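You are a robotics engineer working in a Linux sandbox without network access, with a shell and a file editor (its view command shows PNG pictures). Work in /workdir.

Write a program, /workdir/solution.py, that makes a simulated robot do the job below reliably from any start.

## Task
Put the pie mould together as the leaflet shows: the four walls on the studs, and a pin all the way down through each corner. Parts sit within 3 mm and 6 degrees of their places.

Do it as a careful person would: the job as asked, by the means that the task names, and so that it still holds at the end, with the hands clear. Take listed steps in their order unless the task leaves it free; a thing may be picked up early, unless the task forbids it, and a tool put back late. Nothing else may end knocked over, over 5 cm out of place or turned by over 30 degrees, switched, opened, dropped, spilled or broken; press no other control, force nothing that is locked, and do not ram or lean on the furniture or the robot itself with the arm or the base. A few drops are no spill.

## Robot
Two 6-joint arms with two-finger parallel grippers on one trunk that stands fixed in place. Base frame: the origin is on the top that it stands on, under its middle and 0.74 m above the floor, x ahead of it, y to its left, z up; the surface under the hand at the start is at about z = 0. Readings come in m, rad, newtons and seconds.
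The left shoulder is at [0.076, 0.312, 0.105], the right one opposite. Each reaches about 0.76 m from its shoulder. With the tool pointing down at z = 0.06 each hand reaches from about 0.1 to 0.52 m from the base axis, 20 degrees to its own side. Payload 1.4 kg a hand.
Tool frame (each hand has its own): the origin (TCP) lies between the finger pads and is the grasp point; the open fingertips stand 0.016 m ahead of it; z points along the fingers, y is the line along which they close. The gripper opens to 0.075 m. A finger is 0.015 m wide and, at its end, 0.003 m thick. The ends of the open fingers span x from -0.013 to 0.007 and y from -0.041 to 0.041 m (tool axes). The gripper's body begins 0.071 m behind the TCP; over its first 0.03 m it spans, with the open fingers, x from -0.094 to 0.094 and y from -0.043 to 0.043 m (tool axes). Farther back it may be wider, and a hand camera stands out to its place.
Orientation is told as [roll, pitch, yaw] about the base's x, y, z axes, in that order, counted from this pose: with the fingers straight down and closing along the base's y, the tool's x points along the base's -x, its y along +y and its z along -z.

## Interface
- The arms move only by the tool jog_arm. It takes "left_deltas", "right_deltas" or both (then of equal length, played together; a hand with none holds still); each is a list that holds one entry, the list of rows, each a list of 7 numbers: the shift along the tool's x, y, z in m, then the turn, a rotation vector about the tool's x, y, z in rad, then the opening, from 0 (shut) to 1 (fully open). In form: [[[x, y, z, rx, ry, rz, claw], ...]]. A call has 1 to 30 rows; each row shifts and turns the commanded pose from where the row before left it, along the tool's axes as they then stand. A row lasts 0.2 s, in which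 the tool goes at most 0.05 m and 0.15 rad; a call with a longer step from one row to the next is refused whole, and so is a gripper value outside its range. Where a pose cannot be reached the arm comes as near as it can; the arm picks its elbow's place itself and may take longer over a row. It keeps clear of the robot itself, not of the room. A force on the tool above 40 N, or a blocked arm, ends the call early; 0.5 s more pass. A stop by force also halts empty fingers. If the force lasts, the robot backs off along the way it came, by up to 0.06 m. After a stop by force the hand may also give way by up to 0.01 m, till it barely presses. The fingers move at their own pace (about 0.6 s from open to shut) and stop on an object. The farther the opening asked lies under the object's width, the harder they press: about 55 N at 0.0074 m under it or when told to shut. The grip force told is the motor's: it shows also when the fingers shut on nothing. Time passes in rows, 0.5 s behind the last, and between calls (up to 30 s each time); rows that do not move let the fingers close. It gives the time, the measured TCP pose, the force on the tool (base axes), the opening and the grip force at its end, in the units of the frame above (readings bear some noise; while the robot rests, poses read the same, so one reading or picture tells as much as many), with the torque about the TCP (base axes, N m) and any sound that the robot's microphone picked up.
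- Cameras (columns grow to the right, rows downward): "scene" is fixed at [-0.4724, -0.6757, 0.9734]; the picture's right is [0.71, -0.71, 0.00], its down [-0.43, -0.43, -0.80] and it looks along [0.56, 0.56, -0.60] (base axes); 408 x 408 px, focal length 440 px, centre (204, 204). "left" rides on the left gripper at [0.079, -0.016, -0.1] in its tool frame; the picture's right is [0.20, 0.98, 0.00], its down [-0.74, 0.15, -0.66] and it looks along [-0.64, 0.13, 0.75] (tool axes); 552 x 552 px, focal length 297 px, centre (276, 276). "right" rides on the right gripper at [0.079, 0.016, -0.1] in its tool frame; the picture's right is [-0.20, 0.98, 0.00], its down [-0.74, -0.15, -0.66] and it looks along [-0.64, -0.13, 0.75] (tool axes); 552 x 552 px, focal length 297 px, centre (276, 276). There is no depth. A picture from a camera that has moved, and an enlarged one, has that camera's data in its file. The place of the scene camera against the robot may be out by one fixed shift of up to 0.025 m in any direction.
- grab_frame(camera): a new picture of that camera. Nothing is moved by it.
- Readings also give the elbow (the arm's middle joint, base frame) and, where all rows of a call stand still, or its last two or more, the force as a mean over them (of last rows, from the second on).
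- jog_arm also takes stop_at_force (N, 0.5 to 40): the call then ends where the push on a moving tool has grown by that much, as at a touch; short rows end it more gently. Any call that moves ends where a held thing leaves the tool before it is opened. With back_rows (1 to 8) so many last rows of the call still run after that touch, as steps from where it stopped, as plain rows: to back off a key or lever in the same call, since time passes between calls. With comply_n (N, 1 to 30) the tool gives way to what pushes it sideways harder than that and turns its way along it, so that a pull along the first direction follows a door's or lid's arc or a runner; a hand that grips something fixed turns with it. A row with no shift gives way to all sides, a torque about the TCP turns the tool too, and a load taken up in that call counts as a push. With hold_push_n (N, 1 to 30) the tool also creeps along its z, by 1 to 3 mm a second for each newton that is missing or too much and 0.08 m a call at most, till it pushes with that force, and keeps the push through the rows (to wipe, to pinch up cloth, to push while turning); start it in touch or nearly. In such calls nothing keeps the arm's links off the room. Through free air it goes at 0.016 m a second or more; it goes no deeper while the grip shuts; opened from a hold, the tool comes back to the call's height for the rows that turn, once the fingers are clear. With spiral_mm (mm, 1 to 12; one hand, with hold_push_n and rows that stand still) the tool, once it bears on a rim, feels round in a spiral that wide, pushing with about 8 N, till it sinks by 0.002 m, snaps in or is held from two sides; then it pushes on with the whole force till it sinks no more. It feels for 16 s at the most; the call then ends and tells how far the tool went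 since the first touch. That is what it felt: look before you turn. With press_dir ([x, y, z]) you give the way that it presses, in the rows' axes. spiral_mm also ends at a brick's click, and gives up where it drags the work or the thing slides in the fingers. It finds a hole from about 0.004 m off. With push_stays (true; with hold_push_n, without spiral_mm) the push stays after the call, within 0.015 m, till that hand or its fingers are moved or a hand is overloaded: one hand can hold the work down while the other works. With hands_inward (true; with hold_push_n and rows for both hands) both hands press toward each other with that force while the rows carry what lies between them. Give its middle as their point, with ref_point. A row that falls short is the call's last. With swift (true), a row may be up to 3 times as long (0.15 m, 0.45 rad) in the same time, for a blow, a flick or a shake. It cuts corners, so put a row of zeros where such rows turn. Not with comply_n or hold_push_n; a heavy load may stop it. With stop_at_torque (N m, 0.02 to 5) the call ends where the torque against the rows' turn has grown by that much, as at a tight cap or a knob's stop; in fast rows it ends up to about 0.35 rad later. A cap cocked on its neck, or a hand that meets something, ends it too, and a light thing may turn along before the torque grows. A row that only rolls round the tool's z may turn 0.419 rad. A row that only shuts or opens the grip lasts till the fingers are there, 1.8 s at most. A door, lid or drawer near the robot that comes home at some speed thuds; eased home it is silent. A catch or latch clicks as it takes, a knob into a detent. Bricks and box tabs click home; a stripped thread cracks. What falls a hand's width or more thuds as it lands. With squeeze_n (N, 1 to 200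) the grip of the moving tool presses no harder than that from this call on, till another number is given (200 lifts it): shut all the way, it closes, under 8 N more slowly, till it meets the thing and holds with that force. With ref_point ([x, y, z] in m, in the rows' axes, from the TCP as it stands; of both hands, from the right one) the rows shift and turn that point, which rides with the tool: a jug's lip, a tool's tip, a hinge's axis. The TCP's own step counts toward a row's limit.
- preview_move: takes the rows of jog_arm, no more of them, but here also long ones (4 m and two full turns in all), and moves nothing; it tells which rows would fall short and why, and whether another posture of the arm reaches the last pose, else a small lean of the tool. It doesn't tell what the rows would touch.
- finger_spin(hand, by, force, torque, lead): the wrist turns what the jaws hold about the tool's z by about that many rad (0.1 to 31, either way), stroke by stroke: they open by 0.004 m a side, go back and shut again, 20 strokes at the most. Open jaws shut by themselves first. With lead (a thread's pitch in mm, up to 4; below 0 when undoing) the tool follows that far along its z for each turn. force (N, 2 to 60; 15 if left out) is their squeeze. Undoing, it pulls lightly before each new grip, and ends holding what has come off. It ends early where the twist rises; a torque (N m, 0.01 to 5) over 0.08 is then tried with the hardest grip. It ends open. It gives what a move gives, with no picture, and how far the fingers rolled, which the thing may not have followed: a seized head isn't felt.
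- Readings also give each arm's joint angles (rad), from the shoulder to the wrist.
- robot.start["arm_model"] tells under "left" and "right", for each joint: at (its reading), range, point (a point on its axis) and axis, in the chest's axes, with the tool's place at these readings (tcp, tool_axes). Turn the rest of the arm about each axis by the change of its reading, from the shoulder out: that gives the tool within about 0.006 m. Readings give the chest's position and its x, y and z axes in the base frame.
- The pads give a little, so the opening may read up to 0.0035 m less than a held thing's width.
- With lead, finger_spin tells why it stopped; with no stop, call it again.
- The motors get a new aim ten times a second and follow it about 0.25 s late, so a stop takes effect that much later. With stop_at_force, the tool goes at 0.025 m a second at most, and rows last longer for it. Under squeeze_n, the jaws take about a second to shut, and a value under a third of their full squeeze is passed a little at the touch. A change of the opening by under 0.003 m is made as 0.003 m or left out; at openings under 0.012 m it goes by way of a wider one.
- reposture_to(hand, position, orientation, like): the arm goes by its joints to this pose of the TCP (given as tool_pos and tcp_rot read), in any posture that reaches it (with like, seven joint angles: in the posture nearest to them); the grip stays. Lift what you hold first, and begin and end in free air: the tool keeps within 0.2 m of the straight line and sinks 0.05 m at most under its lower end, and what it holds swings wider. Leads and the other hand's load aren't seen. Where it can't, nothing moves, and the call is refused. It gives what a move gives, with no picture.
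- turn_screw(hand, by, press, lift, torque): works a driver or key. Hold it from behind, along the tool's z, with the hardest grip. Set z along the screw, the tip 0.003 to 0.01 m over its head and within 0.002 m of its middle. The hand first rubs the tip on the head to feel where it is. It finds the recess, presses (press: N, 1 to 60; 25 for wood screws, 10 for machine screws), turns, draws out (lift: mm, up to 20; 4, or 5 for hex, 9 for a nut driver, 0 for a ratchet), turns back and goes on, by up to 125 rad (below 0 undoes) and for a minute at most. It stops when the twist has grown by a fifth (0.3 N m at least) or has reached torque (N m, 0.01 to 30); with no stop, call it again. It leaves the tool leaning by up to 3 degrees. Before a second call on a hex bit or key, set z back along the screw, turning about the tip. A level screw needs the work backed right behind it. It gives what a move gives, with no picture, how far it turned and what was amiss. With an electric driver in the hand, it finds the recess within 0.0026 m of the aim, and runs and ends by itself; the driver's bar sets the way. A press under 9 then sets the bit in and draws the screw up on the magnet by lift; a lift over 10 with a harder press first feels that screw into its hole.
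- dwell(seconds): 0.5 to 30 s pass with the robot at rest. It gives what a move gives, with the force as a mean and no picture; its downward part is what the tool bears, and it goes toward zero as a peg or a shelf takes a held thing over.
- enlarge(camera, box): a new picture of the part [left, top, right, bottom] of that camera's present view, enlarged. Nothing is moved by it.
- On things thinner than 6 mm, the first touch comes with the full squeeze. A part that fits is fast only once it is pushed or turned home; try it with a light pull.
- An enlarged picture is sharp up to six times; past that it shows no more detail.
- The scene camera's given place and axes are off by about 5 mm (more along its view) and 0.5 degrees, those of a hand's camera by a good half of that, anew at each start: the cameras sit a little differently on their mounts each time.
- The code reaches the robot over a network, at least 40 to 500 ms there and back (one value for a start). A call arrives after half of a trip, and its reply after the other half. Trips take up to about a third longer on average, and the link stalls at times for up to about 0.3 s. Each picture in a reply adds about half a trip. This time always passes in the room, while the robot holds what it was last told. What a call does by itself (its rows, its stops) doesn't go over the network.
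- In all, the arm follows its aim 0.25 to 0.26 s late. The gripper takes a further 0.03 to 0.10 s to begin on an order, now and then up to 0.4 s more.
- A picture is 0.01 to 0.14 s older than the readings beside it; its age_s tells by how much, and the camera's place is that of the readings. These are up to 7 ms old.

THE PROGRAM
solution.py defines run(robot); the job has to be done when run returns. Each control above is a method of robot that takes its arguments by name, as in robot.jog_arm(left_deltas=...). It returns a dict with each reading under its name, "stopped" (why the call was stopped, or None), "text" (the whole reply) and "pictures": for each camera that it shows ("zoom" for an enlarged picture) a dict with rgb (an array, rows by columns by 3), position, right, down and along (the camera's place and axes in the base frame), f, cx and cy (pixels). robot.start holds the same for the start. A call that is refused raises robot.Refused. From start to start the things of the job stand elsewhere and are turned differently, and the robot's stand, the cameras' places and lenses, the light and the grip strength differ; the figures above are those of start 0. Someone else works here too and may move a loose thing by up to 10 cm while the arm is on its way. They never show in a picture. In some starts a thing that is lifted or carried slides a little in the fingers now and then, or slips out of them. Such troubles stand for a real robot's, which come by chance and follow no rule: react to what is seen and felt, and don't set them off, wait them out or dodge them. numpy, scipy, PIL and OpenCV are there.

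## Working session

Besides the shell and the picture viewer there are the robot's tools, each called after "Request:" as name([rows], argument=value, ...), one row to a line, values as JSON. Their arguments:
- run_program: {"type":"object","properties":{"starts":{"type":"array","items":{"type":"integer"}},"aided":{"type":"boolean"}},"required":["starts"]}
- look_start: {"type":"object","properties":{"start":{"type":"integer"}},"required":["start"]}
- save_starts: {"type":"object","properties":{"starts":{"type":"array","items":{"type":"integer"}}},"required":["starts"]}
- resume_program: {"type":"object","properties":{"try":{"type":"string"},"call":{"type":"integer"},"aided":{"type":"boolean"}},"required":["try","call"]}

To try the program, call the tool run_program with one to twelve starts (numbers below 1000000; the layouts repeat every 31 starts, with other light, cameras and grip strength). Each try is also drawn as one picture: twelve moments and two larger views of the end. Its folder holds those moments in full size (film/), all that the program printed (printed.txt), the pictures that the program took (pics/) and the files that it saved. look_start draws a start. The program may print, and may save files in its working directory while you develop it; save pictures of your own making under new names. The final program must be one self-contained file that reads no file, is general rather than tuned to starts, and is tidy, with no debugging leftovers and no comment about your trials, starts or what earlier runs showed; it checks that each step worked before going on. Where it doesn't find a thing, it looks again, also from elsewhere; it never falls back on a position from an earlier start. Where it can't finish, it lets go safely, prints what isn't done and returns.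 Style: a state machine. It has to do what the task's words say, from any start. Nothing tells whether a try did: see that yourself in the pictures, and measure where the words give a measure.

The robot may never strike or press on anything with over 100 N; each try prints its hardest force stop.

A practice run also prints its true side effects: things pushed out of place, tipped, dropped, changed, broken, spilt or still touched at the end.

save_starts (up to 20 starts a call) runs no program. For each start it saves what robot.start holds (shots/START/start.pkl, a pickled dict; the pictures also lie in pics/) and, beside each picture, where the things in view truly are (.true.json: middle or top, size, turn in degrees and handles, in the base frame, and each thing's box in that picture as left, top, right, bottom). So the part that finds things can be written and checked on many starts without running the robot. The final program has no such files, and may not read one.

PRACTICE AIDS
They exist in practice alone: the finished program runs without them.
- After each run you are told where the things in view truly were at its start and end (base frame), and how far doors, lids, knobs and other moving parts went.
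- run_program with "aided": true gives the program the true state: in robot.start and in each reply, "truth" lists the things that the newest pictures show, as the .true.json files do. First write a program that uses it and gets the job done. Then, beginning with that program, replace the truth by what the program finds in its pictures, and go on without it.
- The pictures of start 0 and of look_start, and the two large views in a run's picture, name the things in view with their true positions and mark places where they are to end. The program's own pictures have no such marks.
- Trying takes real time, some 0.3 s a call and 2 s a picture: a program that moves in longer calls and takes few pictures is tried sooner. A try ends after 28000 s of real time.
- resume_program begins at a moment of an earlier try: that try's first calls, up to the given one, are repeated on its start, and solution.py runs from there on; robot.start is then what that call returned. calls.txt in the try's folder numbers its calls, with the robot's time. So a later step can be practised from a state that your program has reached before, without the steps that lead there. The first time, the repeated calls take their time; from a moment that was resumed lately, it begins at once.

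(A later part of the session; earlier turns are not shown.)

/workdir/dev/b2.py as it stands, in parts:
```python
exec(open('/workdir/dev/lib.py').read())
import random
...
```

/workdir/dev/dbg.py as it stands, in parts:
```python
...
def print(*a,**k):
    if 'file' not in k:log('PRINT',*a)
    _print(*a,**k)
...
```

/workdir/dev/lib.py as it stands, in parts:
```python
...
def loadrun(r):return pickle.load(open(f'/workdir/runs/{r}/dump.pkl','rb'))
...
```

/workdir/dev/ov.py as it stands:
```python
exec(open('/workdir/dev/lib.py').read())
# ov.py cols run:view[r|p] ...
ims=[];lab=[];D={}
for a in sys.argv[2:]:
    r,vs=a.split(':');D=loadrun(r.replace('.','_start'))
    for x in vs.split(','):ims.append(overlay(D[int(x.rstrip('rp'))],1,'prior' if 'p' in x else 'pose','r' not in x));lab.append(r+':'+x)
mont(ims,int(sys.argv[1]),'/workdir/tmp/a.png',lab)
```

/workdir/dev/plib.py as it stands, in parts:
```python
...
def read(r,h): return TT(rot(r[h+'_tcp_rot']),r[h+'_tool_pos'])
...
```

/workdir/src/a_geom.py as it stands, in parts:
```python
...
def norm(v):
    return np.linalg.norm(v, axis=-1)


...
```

View /workdir/start0/pics/000_scene.png

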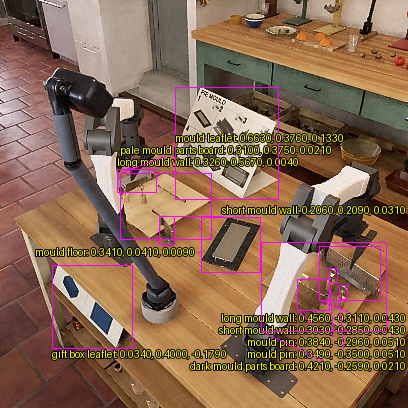

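```bash
cd /workdir; grep -n "FETCH\|PRINT\|STOP\|SOUND\|RECOVER\|SURVEY" runs/010_start8/log.txt | cut -c1-170; awk '/FETCH pin/{f=1} f' runs/010_start8/log.txt | cut -c1-160 | head -120
```

```text
1:   0.0 SURVEY
14:  42.2 FETCH long4 right slot 1 cost 0.4 grip[-4.1 0.6 52.6 0.0 165.0 0.0] 0.034
59: 131.3 FETCH long5 left slot 0 cost 0.6 grip[-4.1 0.6 52.6 0.0 165.0 0.0] 0.034
114: 216.0 FETCH short6 left slot 0 cost 0.8 grip[-4.1 0.6 52.6 0.0 165.0 0.0] 0.034
207: 311.1 FETCH short7 left slot 1 cost 0.9 grip[4.1 0.6 52.6 178.5 0.0 -23.5] 0.034
292: 401.7 FETCH pin11 left slot 0 cost 1.3 grip[-4.6 0.0 7.6 0.0 165.0 0.0] 0.026
352: 475.5 FETCH pin10 left slot 1 cost 1.2 grip[-4.6 0.0 7.6 0.0 165.0 0.0] 0.026
425: 564.6 PRINT Setback in fit: the pin does not go down.
426: 564.6 RECOVER
430: 570.1 PRINT Setback in set_aside: there is no room to stand the wall.
431: 570.1 RECOVER
508: 652.2 PRINT Setback in check: the pin is not where it was.
509: 652.2 RECOVER
510: 652.2 SURVEY
524: 698.0 FETCH pin9 right slot 2 cost 1.8 grip[0.2 0.0 8.9 178.5 0.0 23.5] 0.026
601: 803.3 PRINT Setback in fit: the pin does not go down.
 401.7 FETCH pin11 left slot 0 cost 1.3 grip[-4.6 0.0 7.6 0.0 165.0 0.0] 0.026
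 401.7    route r 1 [-0.8  -0.5   1.85  1.45 -0.   -0.  ]
 407.4    route l 1 [ 0.42 -0.06  1.77  1.25  0.02  0.31]
 411.6    v70 l x2.3 pin11 q0.56 n62 d[-0.3 0.8 -2.1 -3.6 -0.5 1.7] 
 411.6    route l 1 [ 0.39 -0.23  1.97  1.25 -0.25 -1.17]
 416.1    v71 l x1.0 pin11 q0.59 n44 d[0.6 0.2 0.1 0.9 0.2 0.1] 
 418.8    glide l miss [ 0.7 -0.7  1.9] 0.4deg F [-2. -1. -3.]
 420.4    glide l miss [-0.1 -0.3  0.4] 0.3deg F [ 0. -0. -1.]
 423.0    glide l miss [0.2 0.3 1. ] 0.2deg F [ 0. -0. -1.]
 424.6    grip l 0 -> 0.0032 60.1
 427.2    glide l miss [0.3 0.2 0.8] 0.2deg F [-2. -0. -1.]
 427.2    v72 l x1.0 pin11 q0.59 n33 d[0.1 0.4 0.3 -0.2 -0.8 0.1] hold[-0.1 0.4 -0.3 0.1 -0.5 -0.1]
 427.2 FIT pin11 left slot 0 cost 1.2 grip[-4.6 0.0 7.6 0.0 165.0 0.0] 0.026
 427.2    route l 1 [-0.88 -0.37  1.9   1.35  0.07  0.33]
 437.4    v73 l x1.0 floor0 q0.70 n215 d[1.6 -0.3 0.6 -0.0 -0.1 -0.0] 
 437.4    v73 l x1.0 long4 q0.75 n155 d[0.4 -0.4 0.1 0.1 0.4 0.1] 
 437.4    v73 l x1.0 short6 q0.67 n228 d[0.2 0.5 0.2 -1.2 0.2 0.4] 
 437.4    v73 l x1.0 pin11 q0.73 n33 d[-0.4 -0.2 0.4 0.2 0.2 -0.0] hold[0.0 0.2 -0.5 0.0 -0.3 -0.1]
 440.8    glide l miss [ 0.1  1.7 -0.1] 0.6deg F [ 0. -0.  0.]
 440.8    route r 1 [ 0.79 -0.33  2.14  0.66 -0.79  0.36]
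 448.6    glide l miss [0.1 1.7 0.2] 0.4deg F [-0.  0. -1.]
 450.2    glide l miss [-0.1  0.5  0.2] 0.3deg F [-0.  0.  1.]
 451.8    glide l miss [ 0.2  0.6 -0. ] 0.4deg F [-0.  0. -2.]
 453.4    glide l miss [0.2 0.2 0.5] 0.1deg F [-2.  1. -3.]
 453.4    v74 r x4.0 floor0 q0.68 n21 d[-1.3 0.0 1.1 0.1 0.2 0.2] 
 453.4    v74 r x4.0 long4 q0.70 n89 d[-0.1 0.3 0.8 0.2 -0.1 0.1] 
 453.4    v74 r x4.0 short6 q0.70 n135 d[-0.1 0.3 0.1 0.7 0.1 -0.2] 
 453.4    v74 r x4.0 pin11 q0.62 n37 d[-0.3 -0.2 0.3 -0.1 0.6 -0.0] hold[0.1 0.2 -0.9 0.1 0.3 -0.1]
 453.4    v75 l x2.9 floor0 q0.68 n160 d[-0.5 -0.8 0.6 -0.1 0.3 0.2] 
 453.4    v75 l x2.9 long4 q0.63 n129 d[0.3 -0.7 -0.3 -0.3 0.1 0.1] 
 453.4    v75 l x2.9 short6 q0.61 n165 d[0.2 -0.2 0.5 0.3 -0.1 -0.2] 
 453.4    v75 l x2.9 pin11 q0.56 n35 d[0.0 -0.1 0.1 -0.1 0.0 0.0] hold[0.3 0.1 -1.4 0.1 0.5 -0.1]
 458.1    glide l miss [-0.7 -0.3 -0.2] 0.3deg F [-0.  1. -2.]
 459.7    glide l miss [-0.4 -0.3 -0.2] 0.3deg F [-2.  1. -2.]
 461.3    glide l miss [-0.4  0.1 -0. ] 0.3deg F [-1. -0.  0.]
 461.3    v76 r x4.0 floor0 q0.72 n17 d[0.2 0.1 -0.2 -0.0 -0.1 -0.0] 
 461.3    v76 r x4.0 long4 q0.70 n86 d[-0.1 0.0 0.5 0.2 -0.1 0.1] 
 461.3    v76 r x4.0 short6 q0.72 n134 d[-0.1 0.3 0.0 0.4 0.0 -0.1] 
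 461.3    v76 r x4.0 pin11 q0.63 n41 d[-0.0 -0.1 0.0 -0.0 0.0 -0.0] hold[0.2 0.1 -1.3 0.1 0.5 -0.0]
 461.3    v77 l x2.8 floor0 q0.74 n153 d[-0.7 0.2 0.1 0.0 0.2 0.2] 
 461.3    v77 l x2.8 long4 q0.61 n119 d[0.3 -0.8 -0.3 -0.2 0.1 0.1] 
 461.3    v77 l x2.8 short6 q0.62 n163 d[0.2 -0.1 0.2 0.0 0.0 -0.2] 
 461.3    v77 l x2.8 pin11 q0.54 n34 d[-0.1 -0.1 -0.0 0.0 0.0 -0.0] hold[0.3 0.1 -1.4 0.1 0.4 -0.0]
 468.8    glide l miss [ 0.1 -0.9  3.2] 0.4deg F [ 0. -1.  3.]
 468.8    v78 r x4.0 floor0 q0.69 n58 d[0.1 0.0 -0.1 -0.0 -0.2 -0.1] 
 468.8    v78 r x4.0 long4 q0.68 n145 d[-0.1 -0.3 0.3 -0.0 -0.1 0.2] 
 468.8    v78 r x4.0 short6 q0.66 n78 d[-0.1 0.2 -0.5 0.2 0.2 0.1] 
 468.8    v78 r x4.0 pin11 q0.62 n9 UNSEEN d[-0.3 -0.1 0.1 -0.0 0.0 0.0] hold[0.3 0.1 -1.3 0.1 0.4 -0.0]
 468.8    v79 l x2.8 floor0 q0.62 n95 d[1.0 -0.7 1.1 -0.1 -0.0 -0.1] 
 468.8    v79 l x2.8 long4 q0.65 n65 d[0.2 -0.8 -0.3 -0.2 0.1 0.1] 
 468.8    v79 l x2.8 short6 q0.68 n136 d[0.1 -0.4 0.3 0.0 -0.0 0.1] 
 468.8    v79 l x2.8 pin11 q0.00 n0 UNSEEN d[-0.2 -0.1 -0.2 0.0 -0.0 0.0] hold[0.4 0.1 -1.5 0.1 0.4 -0.1]
 468.8    slot pin11 0 -0.2 -0.8 -0.2 -0.0 -0.2 -0.0
 472.8    grip l 0.02 -> 0.0203 0.1
 475.5    glide l miss [ 0.9 -0.6  0.8] 0.2deg F [ 1. -1.  0.]
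 475.5 CHECK
 475.5    v80 r x3.7 floor0 q0.71 n52 d[0.1 0.1 -0.1 -0.0 -0.1 -0.0] 
 475.5    v80 r x3.7 pin11 q0.65 n50 d[0.1 -1.4 -2.3 0.8 0.5 -1.8] 
 475.5    slot pin11 0 0.2 -1.4 -2.1 0.7 0.3 -1.6
 475.5    slot pin11 0 0.2 -1.4 -2.1 0.7 0.3 -1.6
 475.5 FETCH pin10 left slot 1 cost 1.2 grip[-4.6 0.0 7.6 0.0 165.0 0.0] 0.026
 475.5    route r 1 [-0.8  -0.5   1.85  1.45 -0.   -0.  ]
 481.1    route l 1 [ 0.74 -0.35  2.02  1.19  0.21  1.03]
 484.8    v81 l x2.2 pin10 q0.69 n69 d[-0.8 -4.9 -6.6 -1.7 0.8 -0.6] 
 484.8    route l 1 [ 0.68 -0.25  2.    1.2  -0.19 -0.9 ]
 490.0    v82 l x1.0 pin10 q0.52 n46 d[1.6 5.1 5.6 0.3 -0.3 0.7] 
 492.8    glide l miss [ 0.1 -1.8 -1.1] 0.4deg F [-1. -1. -2.]
 494.4    glide l miss [-0.3 -0.8 -0.2] 0.3deg F [3. 1. 2.]
 496.9    glide l miss [-0.2 -0.5 -0.1] 0.2deg F [-1. -1. -1.]
 498.5    grip l 0 -> 0.0032 59.5
 501.1    glide l miss [0.5 0.6 0.2] 0.0deg F [1. 1. 0.]
 501.1    v83 l x1.0 pin10 q0.37 n28 UNSEEN d[0.2 0.2 2.3 -0.1 0.8 0.1] hold[0.0 0.0 0.0 0.0 -0.0 0.0]
 501.1    route r 1 [ 1.1   0.84  1.36 -0.39 -0.64  1.67]
 509.1    v84 r x3.0 pin10 q0.52 n37 d[-0.4 -1.0 2.4 -0.9 0.2 -0.2] hold[0.0 -0.1 -0.9 0.8 0.3 -0.0]
 509.1 FIT pin10 left slot 1 cost 1.2 grip[-4.6 0.0 7.6 0.0 165.0 0.0] 0.026
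 509.1    route r 1 [-0.8  -0.5   1.85  1.45 -0.   -0.  ]
 516.9    route l 1 [-0.51 -0.21  1.8   1.33  0.14  0.68]
 525.8    v85 l x1.0 floor0 q0.76 n202 d[1.5 -1.4 -0.1 -0.1 -0.0 -0.1] 
 525.8    v85 l x1.0 long5 q0.61 n165 d[-0.7 -0.4 0.2 -0.1 -0.6 -0.5] 
 525.8    v85 l x1.0 short6 q0.61 n237 d[0.3 0.8 0.6 0.0 0.2 0.2] 
 525.8    v85 l x1.0 pin10 q0.57 n66 d[3.2 -9.9 0.9 -1.1 -0.0 -4.1] hold[-3.2 -9.6 -1.0 2.9 0.3 3.6]
 529.1    glide l miss [-0.2  0.2 -0.8] 0.3deg F [-1. -0. -1.]
 529.1    route r 1 [ 0.47 -0.31  2.28  0.36 -0.93  0.86]
 536.9    glide l miss [ 0.1  0.2 -1.4] 0.4deg F [-0. -1. -2.]
 538.6    glide l miss [ 0.3  0.  -0.4] 0.2deg F [-0.  1. -1.]
 538.6    v86 r x4.0 floor0 q0.00 n0 UNSEEN d[-0.9 -0.3 1.2 0.0 0.1 0.1] 
 538.6    v86 r x4.0 long5 q0.89 n32 d[-1.1 -0.6 1.2 -0.1 0.2 0.1] 
 538.6    v86 r x4.0 short6 q0.76 n73 d[-0.0 0.1 -0.0 0.4 0.0 0.1] 
 538.6    v86 r x4.0 pin10 q0.59 n41 d[3.4 3.4 1.9 0.7 -2.2 -0.1] hold[-6.6 -6.5 -1.6 2.2 -1.8 3.8]
 538.6    v87 l x2.9 floor0 q0.77 n100 d[-1.3 1.5 2.0 0.7 0.7 0.4] 
 538.6    v87 l x2.9 long5 q0.48 n154 d[0.1 -0.4 -1.0 -0.1 -0.5 -0.5] 
 538.6    v87 l x2.9 short6 q0.66 n115 d[0.4 -0.2 -0.5 -0.3 0.5 -0.0] 
 538.6    v87 l x2.9 pin10 q0.50 n60 d[9.2 -10.0 4.4 -2.6 -3.5 6.7] hold[-15.5 -17.2 -3.9 3.3 -5.0 -3.2]
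 543.5    glide l miss [0.2 0.7 0.6] 0.3deg F [ 2. -1.  1.]
 545.1    glide l miss [0.1 0.  0.2] 0.2deg F [0. 0. 1.]
 545.1    v88 r x4.0 floor0 q0.00 n0 UNSEEN d[0.1 0.1 -0.1 -0.0 -0.0 0.0] 
 545.1    v88 r x4.0 long5 q0.82 n32 d[-0.3 -1.8 -1.5 -0.3 0.0 0.0] 
 545.1    v88 r x4.0 short6 q0.74 n80 d[-0.2 0.3 -0.3 0.3 -0.1 0.2] 
 545.1    v88 r x4.0 pin10 q0.78 n38 d[1.4 3.8 5.5 -0.1 0.5 0.0] hold[-17.0 -12.9 -8.8 3.4 -5.8 -3.6]
 545.1    v89 l x3.0 floor0 q0.77 n88 d[0.5 -0.1 0.3 0.1 0.3 0.1] 
 545.1    v89 l x3.0 long5 q0.53 n130 d[-0.3 -0.8 -0.7 -0.9 -0.2 -0.3] 
 545.1    v89 l x3.0 short6 q0.59 n117 d[0.1 -0.3 0.4 0.1 0.1 0.4] 
 545.1    v89 l x3.0 pin10 q0.41 n58 UNSEEN d[1.5 -2.9 0.9 -4.6 -5.8 -4.2] hold[-17.4 -12.8 -8.3 3.5 -5.8 -3.7]
 549.6    glide l miss [-0.3  0.8 -0.8] 0.1deg F [-3.  2. -3.]
 551.2    glide l miss [0.2 0.1 0.8] 0.1deg F [ 1. -1.  1.]
 551.2    v90 r x4.0 floor0 q0.00 n0 UNSEEN d[0.0 0.0 0.1 0.0 0.0 0.0] 
 551.2    v90 r x4.0 long5 q0.82 n32 d[0.1 -0.0 0.1 -0.1 -0.0 0.0] 
 551.2    v90 r x4.0 short6 q0.78 n71 d[0.2 -0.0 -0.1 0.2 -0.1 0.1] 
 551.2    v90 r x4.0 pin10 q0.78 n35 d[-0.2 0.5 0.6 0.2 0.2 0.0] hold[-16.9 -12.3 -8.5 3.3 -5.5 -3.6]
 551.2    v91 l x3.0 floor0 q0.73 n89 d[0.3 1.0 0.3 0.2 0.1 0.1] 
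 551.2    v91 l x3.0 long5 q0.60 n103 d[-0.4 -0.5 -0.4 -0.5 -0.2 -0.3] 
 551.2    v91 l x3.0 short6 q0.63 n150 d[0.2 0.1 0.3 -0.0 0.0 -0.0] 
 551.2    v91 l x3.0 pin10 q0.40 n43 UNSEEN d[-5.3 4.8 -2.3 2.8 3.0 -1.9] hold[-16.8 -11.9 -8.4 3.0 -5.3 -3.6]
 555.5    glide l miss [-0.2  0.3 -0.8] 0.4deg F [-2.  0. -2.]
 557.1    glide l miss [-0.5 -0.3  0. ] 0.3deg F [-2.  1. -3.]
 557.1    v92 r x4.0 floor0 q0.00 n0 UNSEEN d[0.0 0.0 0.1 0.0 0.0 -0.0] 
 557.1    v92 r x4.0 long5 q0.80 n34 d[-0.1 -0.1 0.1 -0.0 0.1 -0.0] 
 557.1    v92 r x4.0 short6 q0.81 n71 d[0.0 -0.1 -0.1 0.1 -0.1 0.1] 
 557.1    v92 r x4.0 pin10 q0.79 n35 d[0.3 -0.0 0.3 0.0 0.1 -0.0] hold[-16.8 -11.9 -8.5 3.0 -5.2 -3.6]
 557.1    v93 l x3.0 floor0 q0.72 n84 d[0.3 0.3 0.3 0.2 0.2 0.1] 
```

```bash
cd /workdir; python dev/ov.py 3 010.8:72r,73r,74r,75r,78r,79r,80r,85,86r
```

```text
(no output)
```

View /workdir/tmp/a.png

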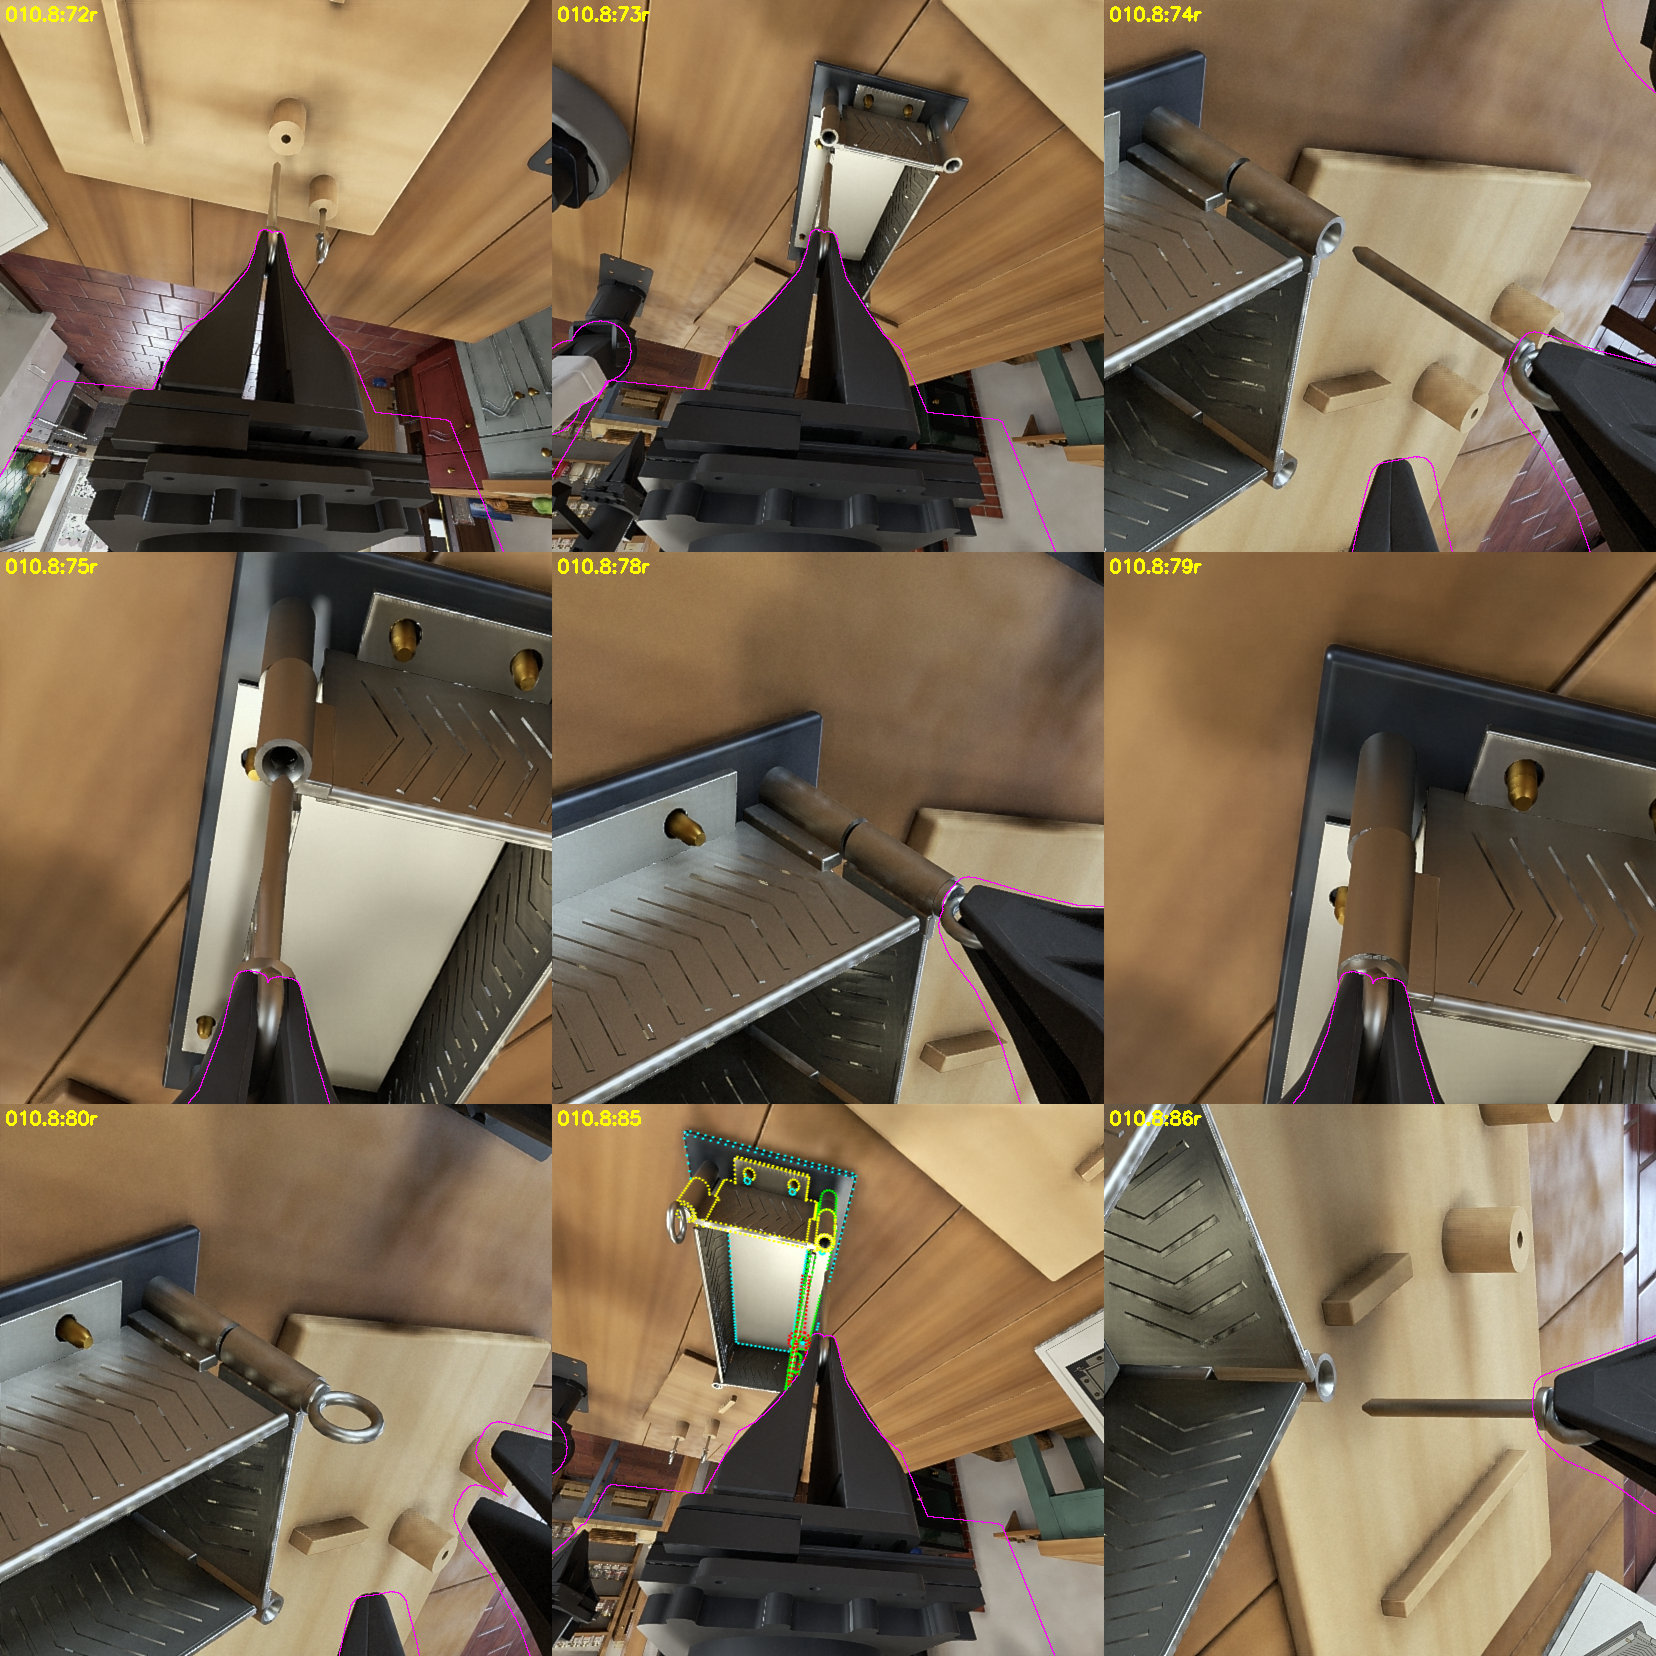

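```bash
cd /workdir; tail -qn1 runs/010_*/log.txt; cat > dev/tr.py <<'E'
exec(open('/workdir/dev/lib.py').read())
# list distinct true places of parts over time
for r in sys.argv[1:]:
    D=loadrun(r.replace('.','_start'));K=[];print('==',r)
    for i,d in enumerate(D):
        for t in d['truth'] or []:
            if 'mould' not in t['name']:continue
            c=np.array(t['centre'])
            if c[2]>0.062 and 'leaf' not in t['name']:continue
            if not any(n==t['name'] and norm(c-u)<.004 for n,u in K):
                K.append((t['name'],c))
                if i>14:print(i,'%.0f'%d['t'],t['name'],c,t.get('yaw'),t.get('tilt'))
E
python dev/tr.py 010.1 010.7 010.8 010.16 | grep -v wall; awk '$1>557 && $1<700' runs/010_start8/log.txt | grep -v "floor0\|long\|short" | cut -c1-150 | head -70
```

```text
 556.8 cpu 162.184946986
 600.9 cpu 170.457759436
 695.1 cpu 151.22531299
 803.3 cpu 189.510399091
== 010.1
86 451 mould pin [ 0.235 -0.081  0.044] -140.0 2
98 490 mould pin [ 0.25  -0.107  0.04 ] -150.0 8
112 540 mould pin [ 0.264 -0.118  0.044] -151.0 19
== 010.7
82 502 mould pin [0.21  0.03  0.053] -139.0 0
97 583 mould pin [ 0.268 -0.036  0.053] -140.0 1
102 618 mould pin [0.253 0.397 0.051] -81.0 2
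113 689 mould pin [0.36  0.159 0.062] -135.0 4
== 010.8
78 469 mould pin [0.179 0.155 0.053] 112.0 0
94 565 mould pin [0.266 0.209 0.041] 109.0 6
108 629 mould pin [0.344 0.012 0.047] 78.0 2
110 637 mould pin [ 0.396 -0.014  0.004] 9.0 87
== 010.16
90 469 mould pin [0.199 0.134 0.053] 97.0 0
105 543 mould pin [0.308 0.172 0.047] 97.0 11
117 587 mould pin [0.338 0.185 0.051] 110.0 23
 557.1    glide l miss [-0.5 -0.3  0. ] 0.3deg F [-2.  1. -3.]
 557.1    v92 r x4.0 pin10 q0.79 n35 d[0.3 -0.0 0.3 0.0 0.1 -0.0] hold[-16.8 -11.9 -8.5 3.0 -5.2 -3.6]
 557.1    v93 l x3.0 pin10 q0.32 n54 UNSEEN d[1.1 -1.5 0.7 -2.3 -2.7 -2.2] hold[-16.8 -11.8 -8.5 3.0 -5.1 -3.6]
 564.6    glide l miss [-0.2  0.1 -0.6] 0.1deg F [ 2. -1.  0.]
 564.6    v94 r x4.0 pin10 q0.00 n0 UNSEEN d[-0.9 -0.8 -0.6 1.7 2.2 -4.5] hold[-16.8 -11.7 -8.5 3.0 -5.1 -3.6]
 564.6    v95 l x3.0 pin10 q0.25 n23 UNSEEN d[1.2 -1.0 0.5 0.8 0.9 1.3] hold[-16.8 -11.7 -8.5 3.0 -5.1 -3.6]
 564.6    slot pin10 None -3.8 -1.0 -1.2 0.5 0.4 -0.3
 564.6 PRINT Setback in fit: the pin does not go down.
 564.6 RECOVER
 570.1    glide l miss [0.1 0.3 0.4] 0.4deg F [1. 0. 2.]
 570.1    v96 l x1.0 pin10 q0.56 n40 d[-6.8 5.8 -2.8 3.3 3.6 -0.3] hold[-10.2 -6.9 -6.2 -0.1 -1.1 -2.1]
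 570.1 SET_ASIDE pin10 left slot 1 cost 1.2 grip[-4.6 0.0 7.6 0.0 165.0 0.0] 0.026
 570.1 PRINT Setback in set_aside: there is no room to stand the wall.
 570.1 RECOVER
 574.3    glide l miss [-0.6  0.3  0. ] 0.1deg F [-1.  0. -1.]
 574.3    v97 l x1.0 pin10 q0.41 n42 UNSEEN d[0.1 -1.0 0.1 -1.0 -0.7 0.7] hold[-10.2 -6.9 -6.2 -0.1 -1.1 -2.1]
 574.3    route r 1 [ 1.02 -0.05  2.4  -0.49 -0.15  1.92]
 578.9    v98 r x2.2 pin10 q0.62 n35 d[-4.5 -3.0 1.5 -0.2 0.6 0.5] hold[-10.0 -6.9 -6.2 -0.1 -1.1 -2.1]
 578.9 FIT pin10 left slot 3 cost 1.2 grip[-4.6 0.0 7.6 0.0 165.0 0.0] 0.026
 578.9    route r 1 [-0.8  -0.5   1.85  1.45 -0.   -0.  ]
 585.0    route l 1 [-0.79  0.57  0.91  1.51  0.2   0.95]
 588.1    v99 l x1.0 pin10 q0.08 n35 UNSEEN d[-0.0 0.1 0.0 0.2 0.1 -1.1] hold[-10.1 -6.9 -6.5 -0.1 -1.0 -2.2]
 591.9    glide l miss [-0.2  1.6 -0.5] 0.1deg F [ 6. -4.  2.]
 591.9    route r 1 [ 0.1  -0.26  2.32  0.54 -1.04  0.76]
 599.3    glide l miss [-0.   1.3  0.5] 0.2deg F [-1.  2. -2.]
 600.9    glide l miss [-0.   0.3 -0.2] 0.1deg F [ 3. -1.  1.]
 600.9    v100 r x4.0 pin10 q0.75 n36 d[1.2 1.6 -0.9 -0.2 -0.1 0.3] hold[-10.2 -6.8 -6.3 -0.1 -1.1 -2.5]
 600.9    v101 l x2.9 pin10 q0.10 n37 UNSEEN d[0.3 -0.0 0.3 0.3 0.3 -1.6] hold[-10.2 -6.8 -6.3 -0.1 -1.1 -2.6]
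 605.7    glide l miss [-0.4  0.8  2. ] 0.6deg F [-1.  1. -1.]
 607.2    glide l miss [0.1 0.  0.1] 0.1deg F [-2.  2. -1.]
 607.2    v102 r x4.0 pin10 q0.72 n36 d[0.1 0.5 0.5 -0.1 -0.0 0.2] hold[-10.2 -6.7 -6.3 -0.1 -1.1 -2.8]
 607.2    v103 l x2.9 pin10 q0.11 n39 UNSEEN d[0.4 -0.3 0.4 0.3 0.4 -2.3] hold[-10.2 -6.7 -6.3 -0.1 -1.1 -2.8]
 612.1    glide l miss [-0.2 -0.3 -3.1] 0.4deg F [ 1. -1.  0.]
 613.7    glide l miss [-0.8 -0.1  1.5] 0.1deg F [ 3. -3.  2.]
 615.4    glide l miss [-0.7 -0.2  0.7] 0.1deg F [-1.  1.  0.]
 617.0    glide l miss [-0.3 -0.1  0.7] 0.1deg F [-1. -1.  0.]
 617.0    v104 r x4.0 pin10 q0.76 n37 d[0.6 1.0 -0.0 0.0 -0.2 0.2] hold[-10.3 -6.6 -6.5 -0.2 -1.2 -3.4]
 617.0    v105 l x2.9 pin10 q0.14 n38 UNSEEN d[0.0 0.2 0.0 -0.0 -0.0 -0.6] hold[-10.3 -6.6 -6.6 -0.3 -1.3 -3.7]
 621.6    glide l miss [-0.2  0.1 -0.7] 0.2deg F [ 0.  1. -0.]
 621.6    v106 r x4.0 pin10 q0.70 n35 d[0.5 0.9 0.3 0.1 -0.2 0.1] hold[-10.3 -6.5 -6.6 -0.3 -1.3 -3.9]
 621.6    v107 l x2.9 pin10 q0.11 n35 UNSEEN d[-0.0 0.3 0.0 0.0 -0.0 0.2] hold[-10.3 -6.5 -6.6 -0.3 -1.4 -3.9]
 629.2    glide l miss [ 2.1 -0.2  3.8] 0.8deg F [-2.  2.  1.]
 629.2    v108 r x4.0 pin10 q0.33 n20 UNSEEN d[0.7 -0.7 -1.3 -0.1 0.1 -0.3] hold[-10.4 -6.5 -6.6 -0.3 -1.3 -3.9]
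 629.2    v109 l x2.9 pin10 q0.34 n12 UNSEEN d[-0.1 0.1 -0.1 -0.0 -0.0 -0.4] hold[-10.4 -6.5 -6.6 -0.3 -1.3 -3.9]
 629.2    slot pin10 3 1.2 0.1 -0.2 2.2 -0.2 -30.1
 634.0    grip l 0.02 -> 0.0203 0.1
 636.6    glide l miss [ 0.3  0.3 -1.2] 0.1deg F [-0.  1. -0.]
 636.6 CHECK
 636.6    v110 r x3.2 pin10 q0.15 n51 UNSEEN d[1.7 -0.1 -2.6 -0.9 -1.1 0.4] 
 636.6    route l 1 [ 0.8  -0.5   1.85  1.45  0.    0.  ]
 643.1    route r 1 [ 0.31 -0.12  2.32  0.3  -0.59  1.22]
 646.7    v111 r x2.2 pin10 q0.22 n51 UNSEEN d[1.2 -0.8 -1.8 -0.6 0.4 -1.5] 
 646.7    route r 1 [ 0.3   0.33  1.78  1.08 -0.77  1.84]
 652.2    v112 r x2.6 pin10 q0.40 n49 UNSEEN d[1.4 -0.1 -0.6 1.5 -0.9 -1.7] 
 652.2 PRINT Setback in check: the pin is not where it was.
 652.2 RECOVER
 652.2 SURVEY
 652.2    route r 1 [-0.8  -0.5   1.85  1.45 -0.   -0.  ]
 698.0    found parts board1 [ 0.34  -0.223  0.021] yaw -5 tilt 0 None
 698.0    found parts board2 [0.323 0.368 0.022] yaw 2 tilt 0 None
 698.0    found leaflet3 [0.627 0.401 0.128] yaw 6 tilt -0 None
 698.0    found pin8 [ 0.297 -0.253  0.054] yaw 87 tilt -0 None
 698.0    found pin9 [ 0.252 -0.299  0.055] yaw 86 tilt -1 None
 698.0    found pin11 [0.182 0.153 0.056] yaw -70 tilt -0 0
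 698.0    found pin12 [ 0.398 -0.019  0.007] yaw 9 tilt 88 None
 698.0 FETCH pin9 right slot 2 cost 1.8 grip[0.2 0.0 8.9 178.5 0.0 23.5] 0.026
 698.0    route r 1 [-0.08 -0.51  2.15  1.13 -0.25 -0.58]
```

```bash
cd /workdir; awk '$1>500' runs/010_start7/log.txt | grep -v "glide\|route\|floor0" | cut -c1-130 | head -90
```

```text
 502.4    v82 l x4.0 short4 q0.52 n59 d[-0.6 0.5 -1.1 -0.7 0.5 0.3] 
 502.4    v82 l x4.0 long7 q0.53 n114 d[0.1 0.9 0.5 0.2 0.3 -0.2] 
 502.4    v82 l x4.0 pin9 q0.46 n18 d[0.0 0.4 -0.5 0.0 0.0 0.8] hold[-0.4 0.5 -1.5 -0.4 0.1 -0.5]
 502.4    v83 r x2.8 short4 q0.63 n138 d[0.3 0.2 -0.2 -0.1 0.2 -0.1] 
 502.4    v83 r x2.8 long7 q0.63 n58 d[-0.3 -0.3 -0.3 -0.1 -0.1 -0.1] 
 502.4    v83 r x2.8 pin9 q0.51 n10 UNSEEN d[0.0 -0.1 0.0 0.0 0.0 0.0] hold[-0.6 0.4 -1.2 -0.3 0.2 -0.4]
 502.4    slot pin9 2 1.4 -1.6 0.0 0.2 0.4 -179.4
 507.2    grip r 0.02 -> 0.0203 0.1
 509.9 CHECK
 509.9    v84 l x3.0 pin9 q0.63 n53 d[-0.7 1.7 -2.2 -1.1 0.7 1.9] 
 509.9    slot pin9 2 0.6 -1.8 -1.9 0.8 1.6 -178.5
 509.9    slot pin9 2 0.6 -1.8 -1.9 0.8 1.6 -178.5
 509.9 FETCH pin8 right slot 3 cost 1.2 grip[-4.6 0.0 7.6 0.0 165.0 0.0] 0.026
 518.7    v85 r x1.8 pin8 q0.48 n74 d[-5.3 -2.0 1.1 -1.3 2.3 0.8] 
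 524.5    v86 r x1.0 pin8 q0.65 n50 d[2.9 2.9 1.5 1.3 -1.4 -0.3] 
 533.4    grip r 0 -> 0.0032 55.7
 536.1    v87 r x1.0 pin8 q0.77 n33 d[0.5 0.3 1.2 0.5 0.1 0.1] hold[-0.9 0.2 -0.8 -0.5 -0.1 -0.0]
 536.1 FIT pin8 right slot 3 cost 1.2 grip[-4.6 0.0 7.6 0.0 165.0 0.0] 0.026
 541.0    v88 r x1.0 short4 q0.60 n238 d[-0.4 0.7 1.1 -0.3 -0.2 -0.1] 
 541.0    v88 r x1.0 long5 q0.51 n186 d[0.6 0.4 0.0 -0.0 0.3 0.1] 
 541.0    v88 r x1.0 pin8 q0.44 n32 d[-0.3 -0.2 0.5 0.5 -0.2 0.0] hold[-0.8 0.0 -1.1 -0.7 -0.2 0.1]
 557.1    v89 l x3.8 short4 q0.72 n78 d[-0.1 0.9 1.1 0.2 0.3 -0.2] 
 557.1    v89 l x3.8 long5 q0.83 n28 d[0.7 0.1 -0.1 0.1 -0.1 -0.0] 
 557.1    v89 l x3.8 pin8 q0.56 n52 d[0.1 0.1 -1.0 -0.1 0.2 -0.3] hold[-1.2 0.0 -0.5 -0.7 -0.1 0.2]
 557.1    v90 r x2.9 short4 q0.57 n131 d[-0.5 0.1 0.2 -0.4 -1.1 -0.4] 
 557.1    v90 r x2.9 long5 q0.42 n123 d[0.5 0.9 -0.4 -0.1 0.1 -0.0] 
 557.1    v90 r x2.9 pin8 q0.47 n35 d[-0.1 0.1 -0.0 -0.1 0.1 0.0] hold[-1.1 0.1 -0.5 -0.6 -0.0 0.2]
 565.1    v91 l x3.8 short4 q0.72 n76 d[0.1 -0.9 -0.4 -0.1 0.2 -0.1] 
 565.1    v91 l x3.8 long5 q0.80 n28 d[0.7 0.2 -0.4 0.1 -0.2 0.0] 
 565.1    v91 l x3.8 pin8 q0.54 n53 d[-0.1 0.0 0.1 0.0 0.1 0.1] hold[-0.9 0.1 -0.8 -0.6 0.0 0.1]
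 565.1    v92 r x2.9 short4 q0.58 n138 d[-0.5 -0.0 0.2 -0.2 -0.2 -0.4] 
 565.1    v92 r x2.9 long5 q0.45 n124 d[0.7 1.0 -0.3 -0.2 0.2 -0.1] 
 565.1    v92 r x2.9 pin8 q0.54 n34 d[-0.1 -0.0 -0.0 -0.2 0.1 0.0] hold[-0.9 0.1 -1.0 -0.5 -0.1 0.1]
 571.3    v93 l x3.8 short4 q0.74 n75 d[0.0 -0.3 -0.0 0.0 0.1 -0.1] 
 571.3    v93 l x3.8 long5 q0.83 n28 d[0.5 0.1 -0.1 0.1 -0.1 0.0] 
 571.3    v93 l x3.8 pin8 q0.56 n51 d[-0.1 0.1 0.1 -0.1 -0.2 -0.0] hold[-0.8 0.1 -1.1 -0.5 -0.2 0.1]
 571.3    v94 r x2.9 short4 q0.58 n135 d[-0.3 -0.2 0.1 -0.2 -0.0 -0.4] 
 571.3    v94 r x2.9 long5 q0.45 n131 d[0.5 0.6 -0.3 -0.1 0.2 -0.0] 
 571.3    v94 r x2.9 pin8 q0.48 n35 d[-0.1 0.0 -0.0 -0.1 0.0 0.0] hold[-0.8 0.2 -1.2 -0.4 -0.2 0.1]
 575.9    v95 l x3.8 short4 q0.74 n77 d[0.1 -0.1 0.0 0.0 0.1 -0.0] 
 575.9    v95 l x3.8 long5 q0.84 n28 d[0.4 0.1 -0.1 0.1 -0.1 0.0] 
 575.9    v95 l x3.8 pin8 q0.55 n50 d[-0.1 0.0 0.1 -0.0 -0.1 0.2] hold[-0.7 0.2 -1.2 -0.5 -0.3 -0.0]
 575.9    v96 r x2.9 short4 q0.58 n130 d[-0.4 0.3 0.7 -0.3 -1.3 -0.4] 
 575.9    v96 r x2.9 long5 q0.44 n127 d[0.5 0.6 -0.4 -0.1 0.0 -0.1] 
 575.9    v96 r x2.9 pin8 q0.44 n35 d[-0.0 0.1 -0.0 -0.0 0.0 0.0] hold[-0.7 0.2 -1.3 -0.4 -0.2 -0.0]
 583.3    v97 l x4.0 short4 q0.56 n107 d[0.8 -0.6 -0.2 0.1 0.2 0.6] 
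 583.3    v97 l x4.0 long5 q0.79 n41 d[0.3 0.2 0.0 0.1 -0.1 0.0] 
 583.3    v97 l x4.0 pin8 q0.56 n20 d[0.6 0.1 -0.4 0.0 -0.1 0.5] hold[-0.8 0.2 -1.2 -0.5 -0.1 -0.4]
 583.3    v98 r x2.9 short4 q0.61 n138 d[-0.3 0.7 0.3 -0.4 -0.7 0.1] 
 583.3    v98 r x2.9 long5 q0.45 n53 d[0.7 0.9 -0.4 0.2 0.2 -0.3] 
 583.3    v98 r x2.9 pin8 q0.60 n10 UNSEEN d[0.0 0.0 -0.0 -0.0 0.0 -0.0] hold[-0.8 0.2 -1.2 -0.5 -0.1 -0.4]
 583.3    slot pin8 3 1.1 0.8 1.1 1.7 -0.2 -179.7
 587.9    grip r 0.02 -> 0.0203 0.0
 590.5 CHECK
 590.5    v99 l x2.7 pin8 q0.61 n56 d[0.2 -0.1 -1.2 -0.9 0.2 2.7] 
 590.5    slot pin8 3 -0.1 -0.1 -0.8 0.2 1.3 -178.0
 590.5    slot pin8 3 -0.1 -0.1 -0.8 0.2 1.3 -178.0
 590.5 FETCH pin10 left slot 0 cost 1.4 grip[0.2 0.0 8.9 178.5 0.0 23.5] 0.026
 600.4    v100 l x2.2 pin10 q0.59 n70 d[1.6 -0.6 -2.1 -4.2 0.7 0.1] 
 604.7    v101 l x1.0 pin10 q0.60 n39 d[-1.0 0.3 0.8 -0.6 0.1 0.5] 
 615.6    grip l 0 -> 0.0035 55.3
 618.3    v102 l x1.0 pin10 q0.86 n7 UNSEEN d[0.5 0.2 0.0 0.4 -0.6 0.1] hold[0.0 0.0 0.0 0.0 0.0 0.0]
 626.1    v103 r x2.9 pin10 q0.43 n48 d[-0.4 -0.5 1.4 -0.7 1.2 -0.3] hold[-0.0 0.1 -0.6 -0.8 -1.0 0.0]
 626.1 FIT pin10 left slot 0 cost 1.5 grip[0.2 0.0 8.9 178.5 0.0 23.5] 0.026
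 639.2    v104 l x1.0 short6 q0.70 n206 d[1.0 -0.7 -0.5 -2.1 -0.4 -0.3] 
 639.2    v104 l x1.0 long7 q0.80 n84 d[0.3 -0.5 -0.3 -0.0 -0.0 -0.1] 
 639.2    v104 l x1.0 pin10 q0.38 n17 UNSEEN d[2.5 2.2 -1.8 -0.5 -1.7 0.4] hold[0.1 0.0 -0.6 -0.7 -1.0 0.0]
 653.9    v105 r x4.0 short6 q0.54 n92 d[-1.1 -2.4 -0.2 -1.4 -6.5 -1.5] 
 653.9    v105 r x4.0 long7 q0.55 n47 d[0.9 1.3 -4.3 0.8 -0.9 0.6] 
 653.9    v105 r x4.0 pin10 q0.60 n37 d[0.4 0.2 3.3 -1.2 -0.3 0.6] hold[1.1 -0.6 -3.0 -1.7 -0.8 -0.8]
 653.9    v106 l x3.4 short6 q0.77 n139 d[0.2 0.3 -0.7 -1.4 0.3 -0.2] 
 653.9    v106 l x3.4 long7 q0.60 n57 d[0.4 -0.5 -0.7 -0.1 -0.1 -0.0] 
 653.9    v106 l x3.4 pin10 q0.37 n44 UNSEEN d[-0.2 11.6 -3.8 0.5 -0.1 -1.5] hold[1.3 -0.6 -3.1 -1.7 -0.7 -0.8]
 663.7    v107 r x4.0 short6 q0.52 n92 d[-0.8 -2.5 -1.0 -0.9 -6.4 -1.4] 
 663.7    v107 r x4.0 long7 q0.60 n43 d[0.8 2.9 -4.0 0.9 -0.7 0.5] 
 663.7    v107 r x4.0 pin10 q0.58 n42 d[-0.2 -0.7 0.4 -2.0 0.2 1.1] hold[1.5 -0.4 -3.5 -2.7 -0.8 -1.6]
 663.7    v108 l x3.4 short6 q0.77 n135 d[0.2 0.3 -0.6 -1.6 0.1 -0.2] 
 663.7    v108 l x3.4 long7 q0.60 n55 d[0.4 -0.5 -0.6 -0.1 -0.1 -0.0] 
 663.7    v108 l x3.4 pin10 q0.46 n41 d[-0.5 10.2 -3.4 1.0 -0.1 -1.3] hold[-0.0 -10.1 0.3 -2.1 -0.6 -0.0]
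 672.2    v109 r x4.0 short6 q0.51 n92 d[-0.2 -2.9 0.5 -0.5 -6.6 -1.4] 
 672.2    v109 r x4.0 long7 q0.60 n48 d[0.6 2.5 -3.1 0.7 -0.4 0.4] 
 672.2    v109 r x4.0 pin10 q0.49 n37 d[0.6 -0.7 0.2 -0.1 0.0 -0.2] hold[0.2 -10.2 0.1 -2.2 -0.6 -0.0]
 672.2    v110 l x3.5 short6 q0.71 n130 d[0.4 0.4 -0.6 -1.2 0.7 0.1] 
 672.2    v110 l x3.5 long7 q0.67 n49 d[-0.1 -0.7 -1.2 -0.7 -0.0 0.1] 
 672.2    v110 l x3.5 pin10 q0.55 n31 d[-0.2 -3.0 0.8 -1.8 -0.4 -3.2] hold[0.2 -7.5 -0.8 -4.7 -0.2 2.5]
 680.7    v111 r x4.0 short6 q0.71 n105 d[-0.5 0.3 -2.0 -1.3 1.1 0.4] 
 680.7    v111 r x4.0 long7 q0.71 n48 d[0.4 0.6 0.1 -0.2 0.2 0.1] 
 680.7    v111 r x4.0 pin10 q0.56 n35 d[0.7 -0.3 0.8 -0.0 0.4 -0.1] hold[1.0 -7.5 -1.5 -4.7 -0.5 2.6]
 680.7    v112 l x3.5 short6 q0.71 n134 d[0.2 0.6 -0.2 -0.2 0.4 -0.0] 
 680.7    v112 l x3.5 long7 q0.73 n60 d[0.2 -0.5 -0.5 -0.1 -0.0 0.1] 
```

```bash
cd /workdir; python dev/ov.py 3 010.7:90,104,105,105p,106,111
```

```text
(no output)
```

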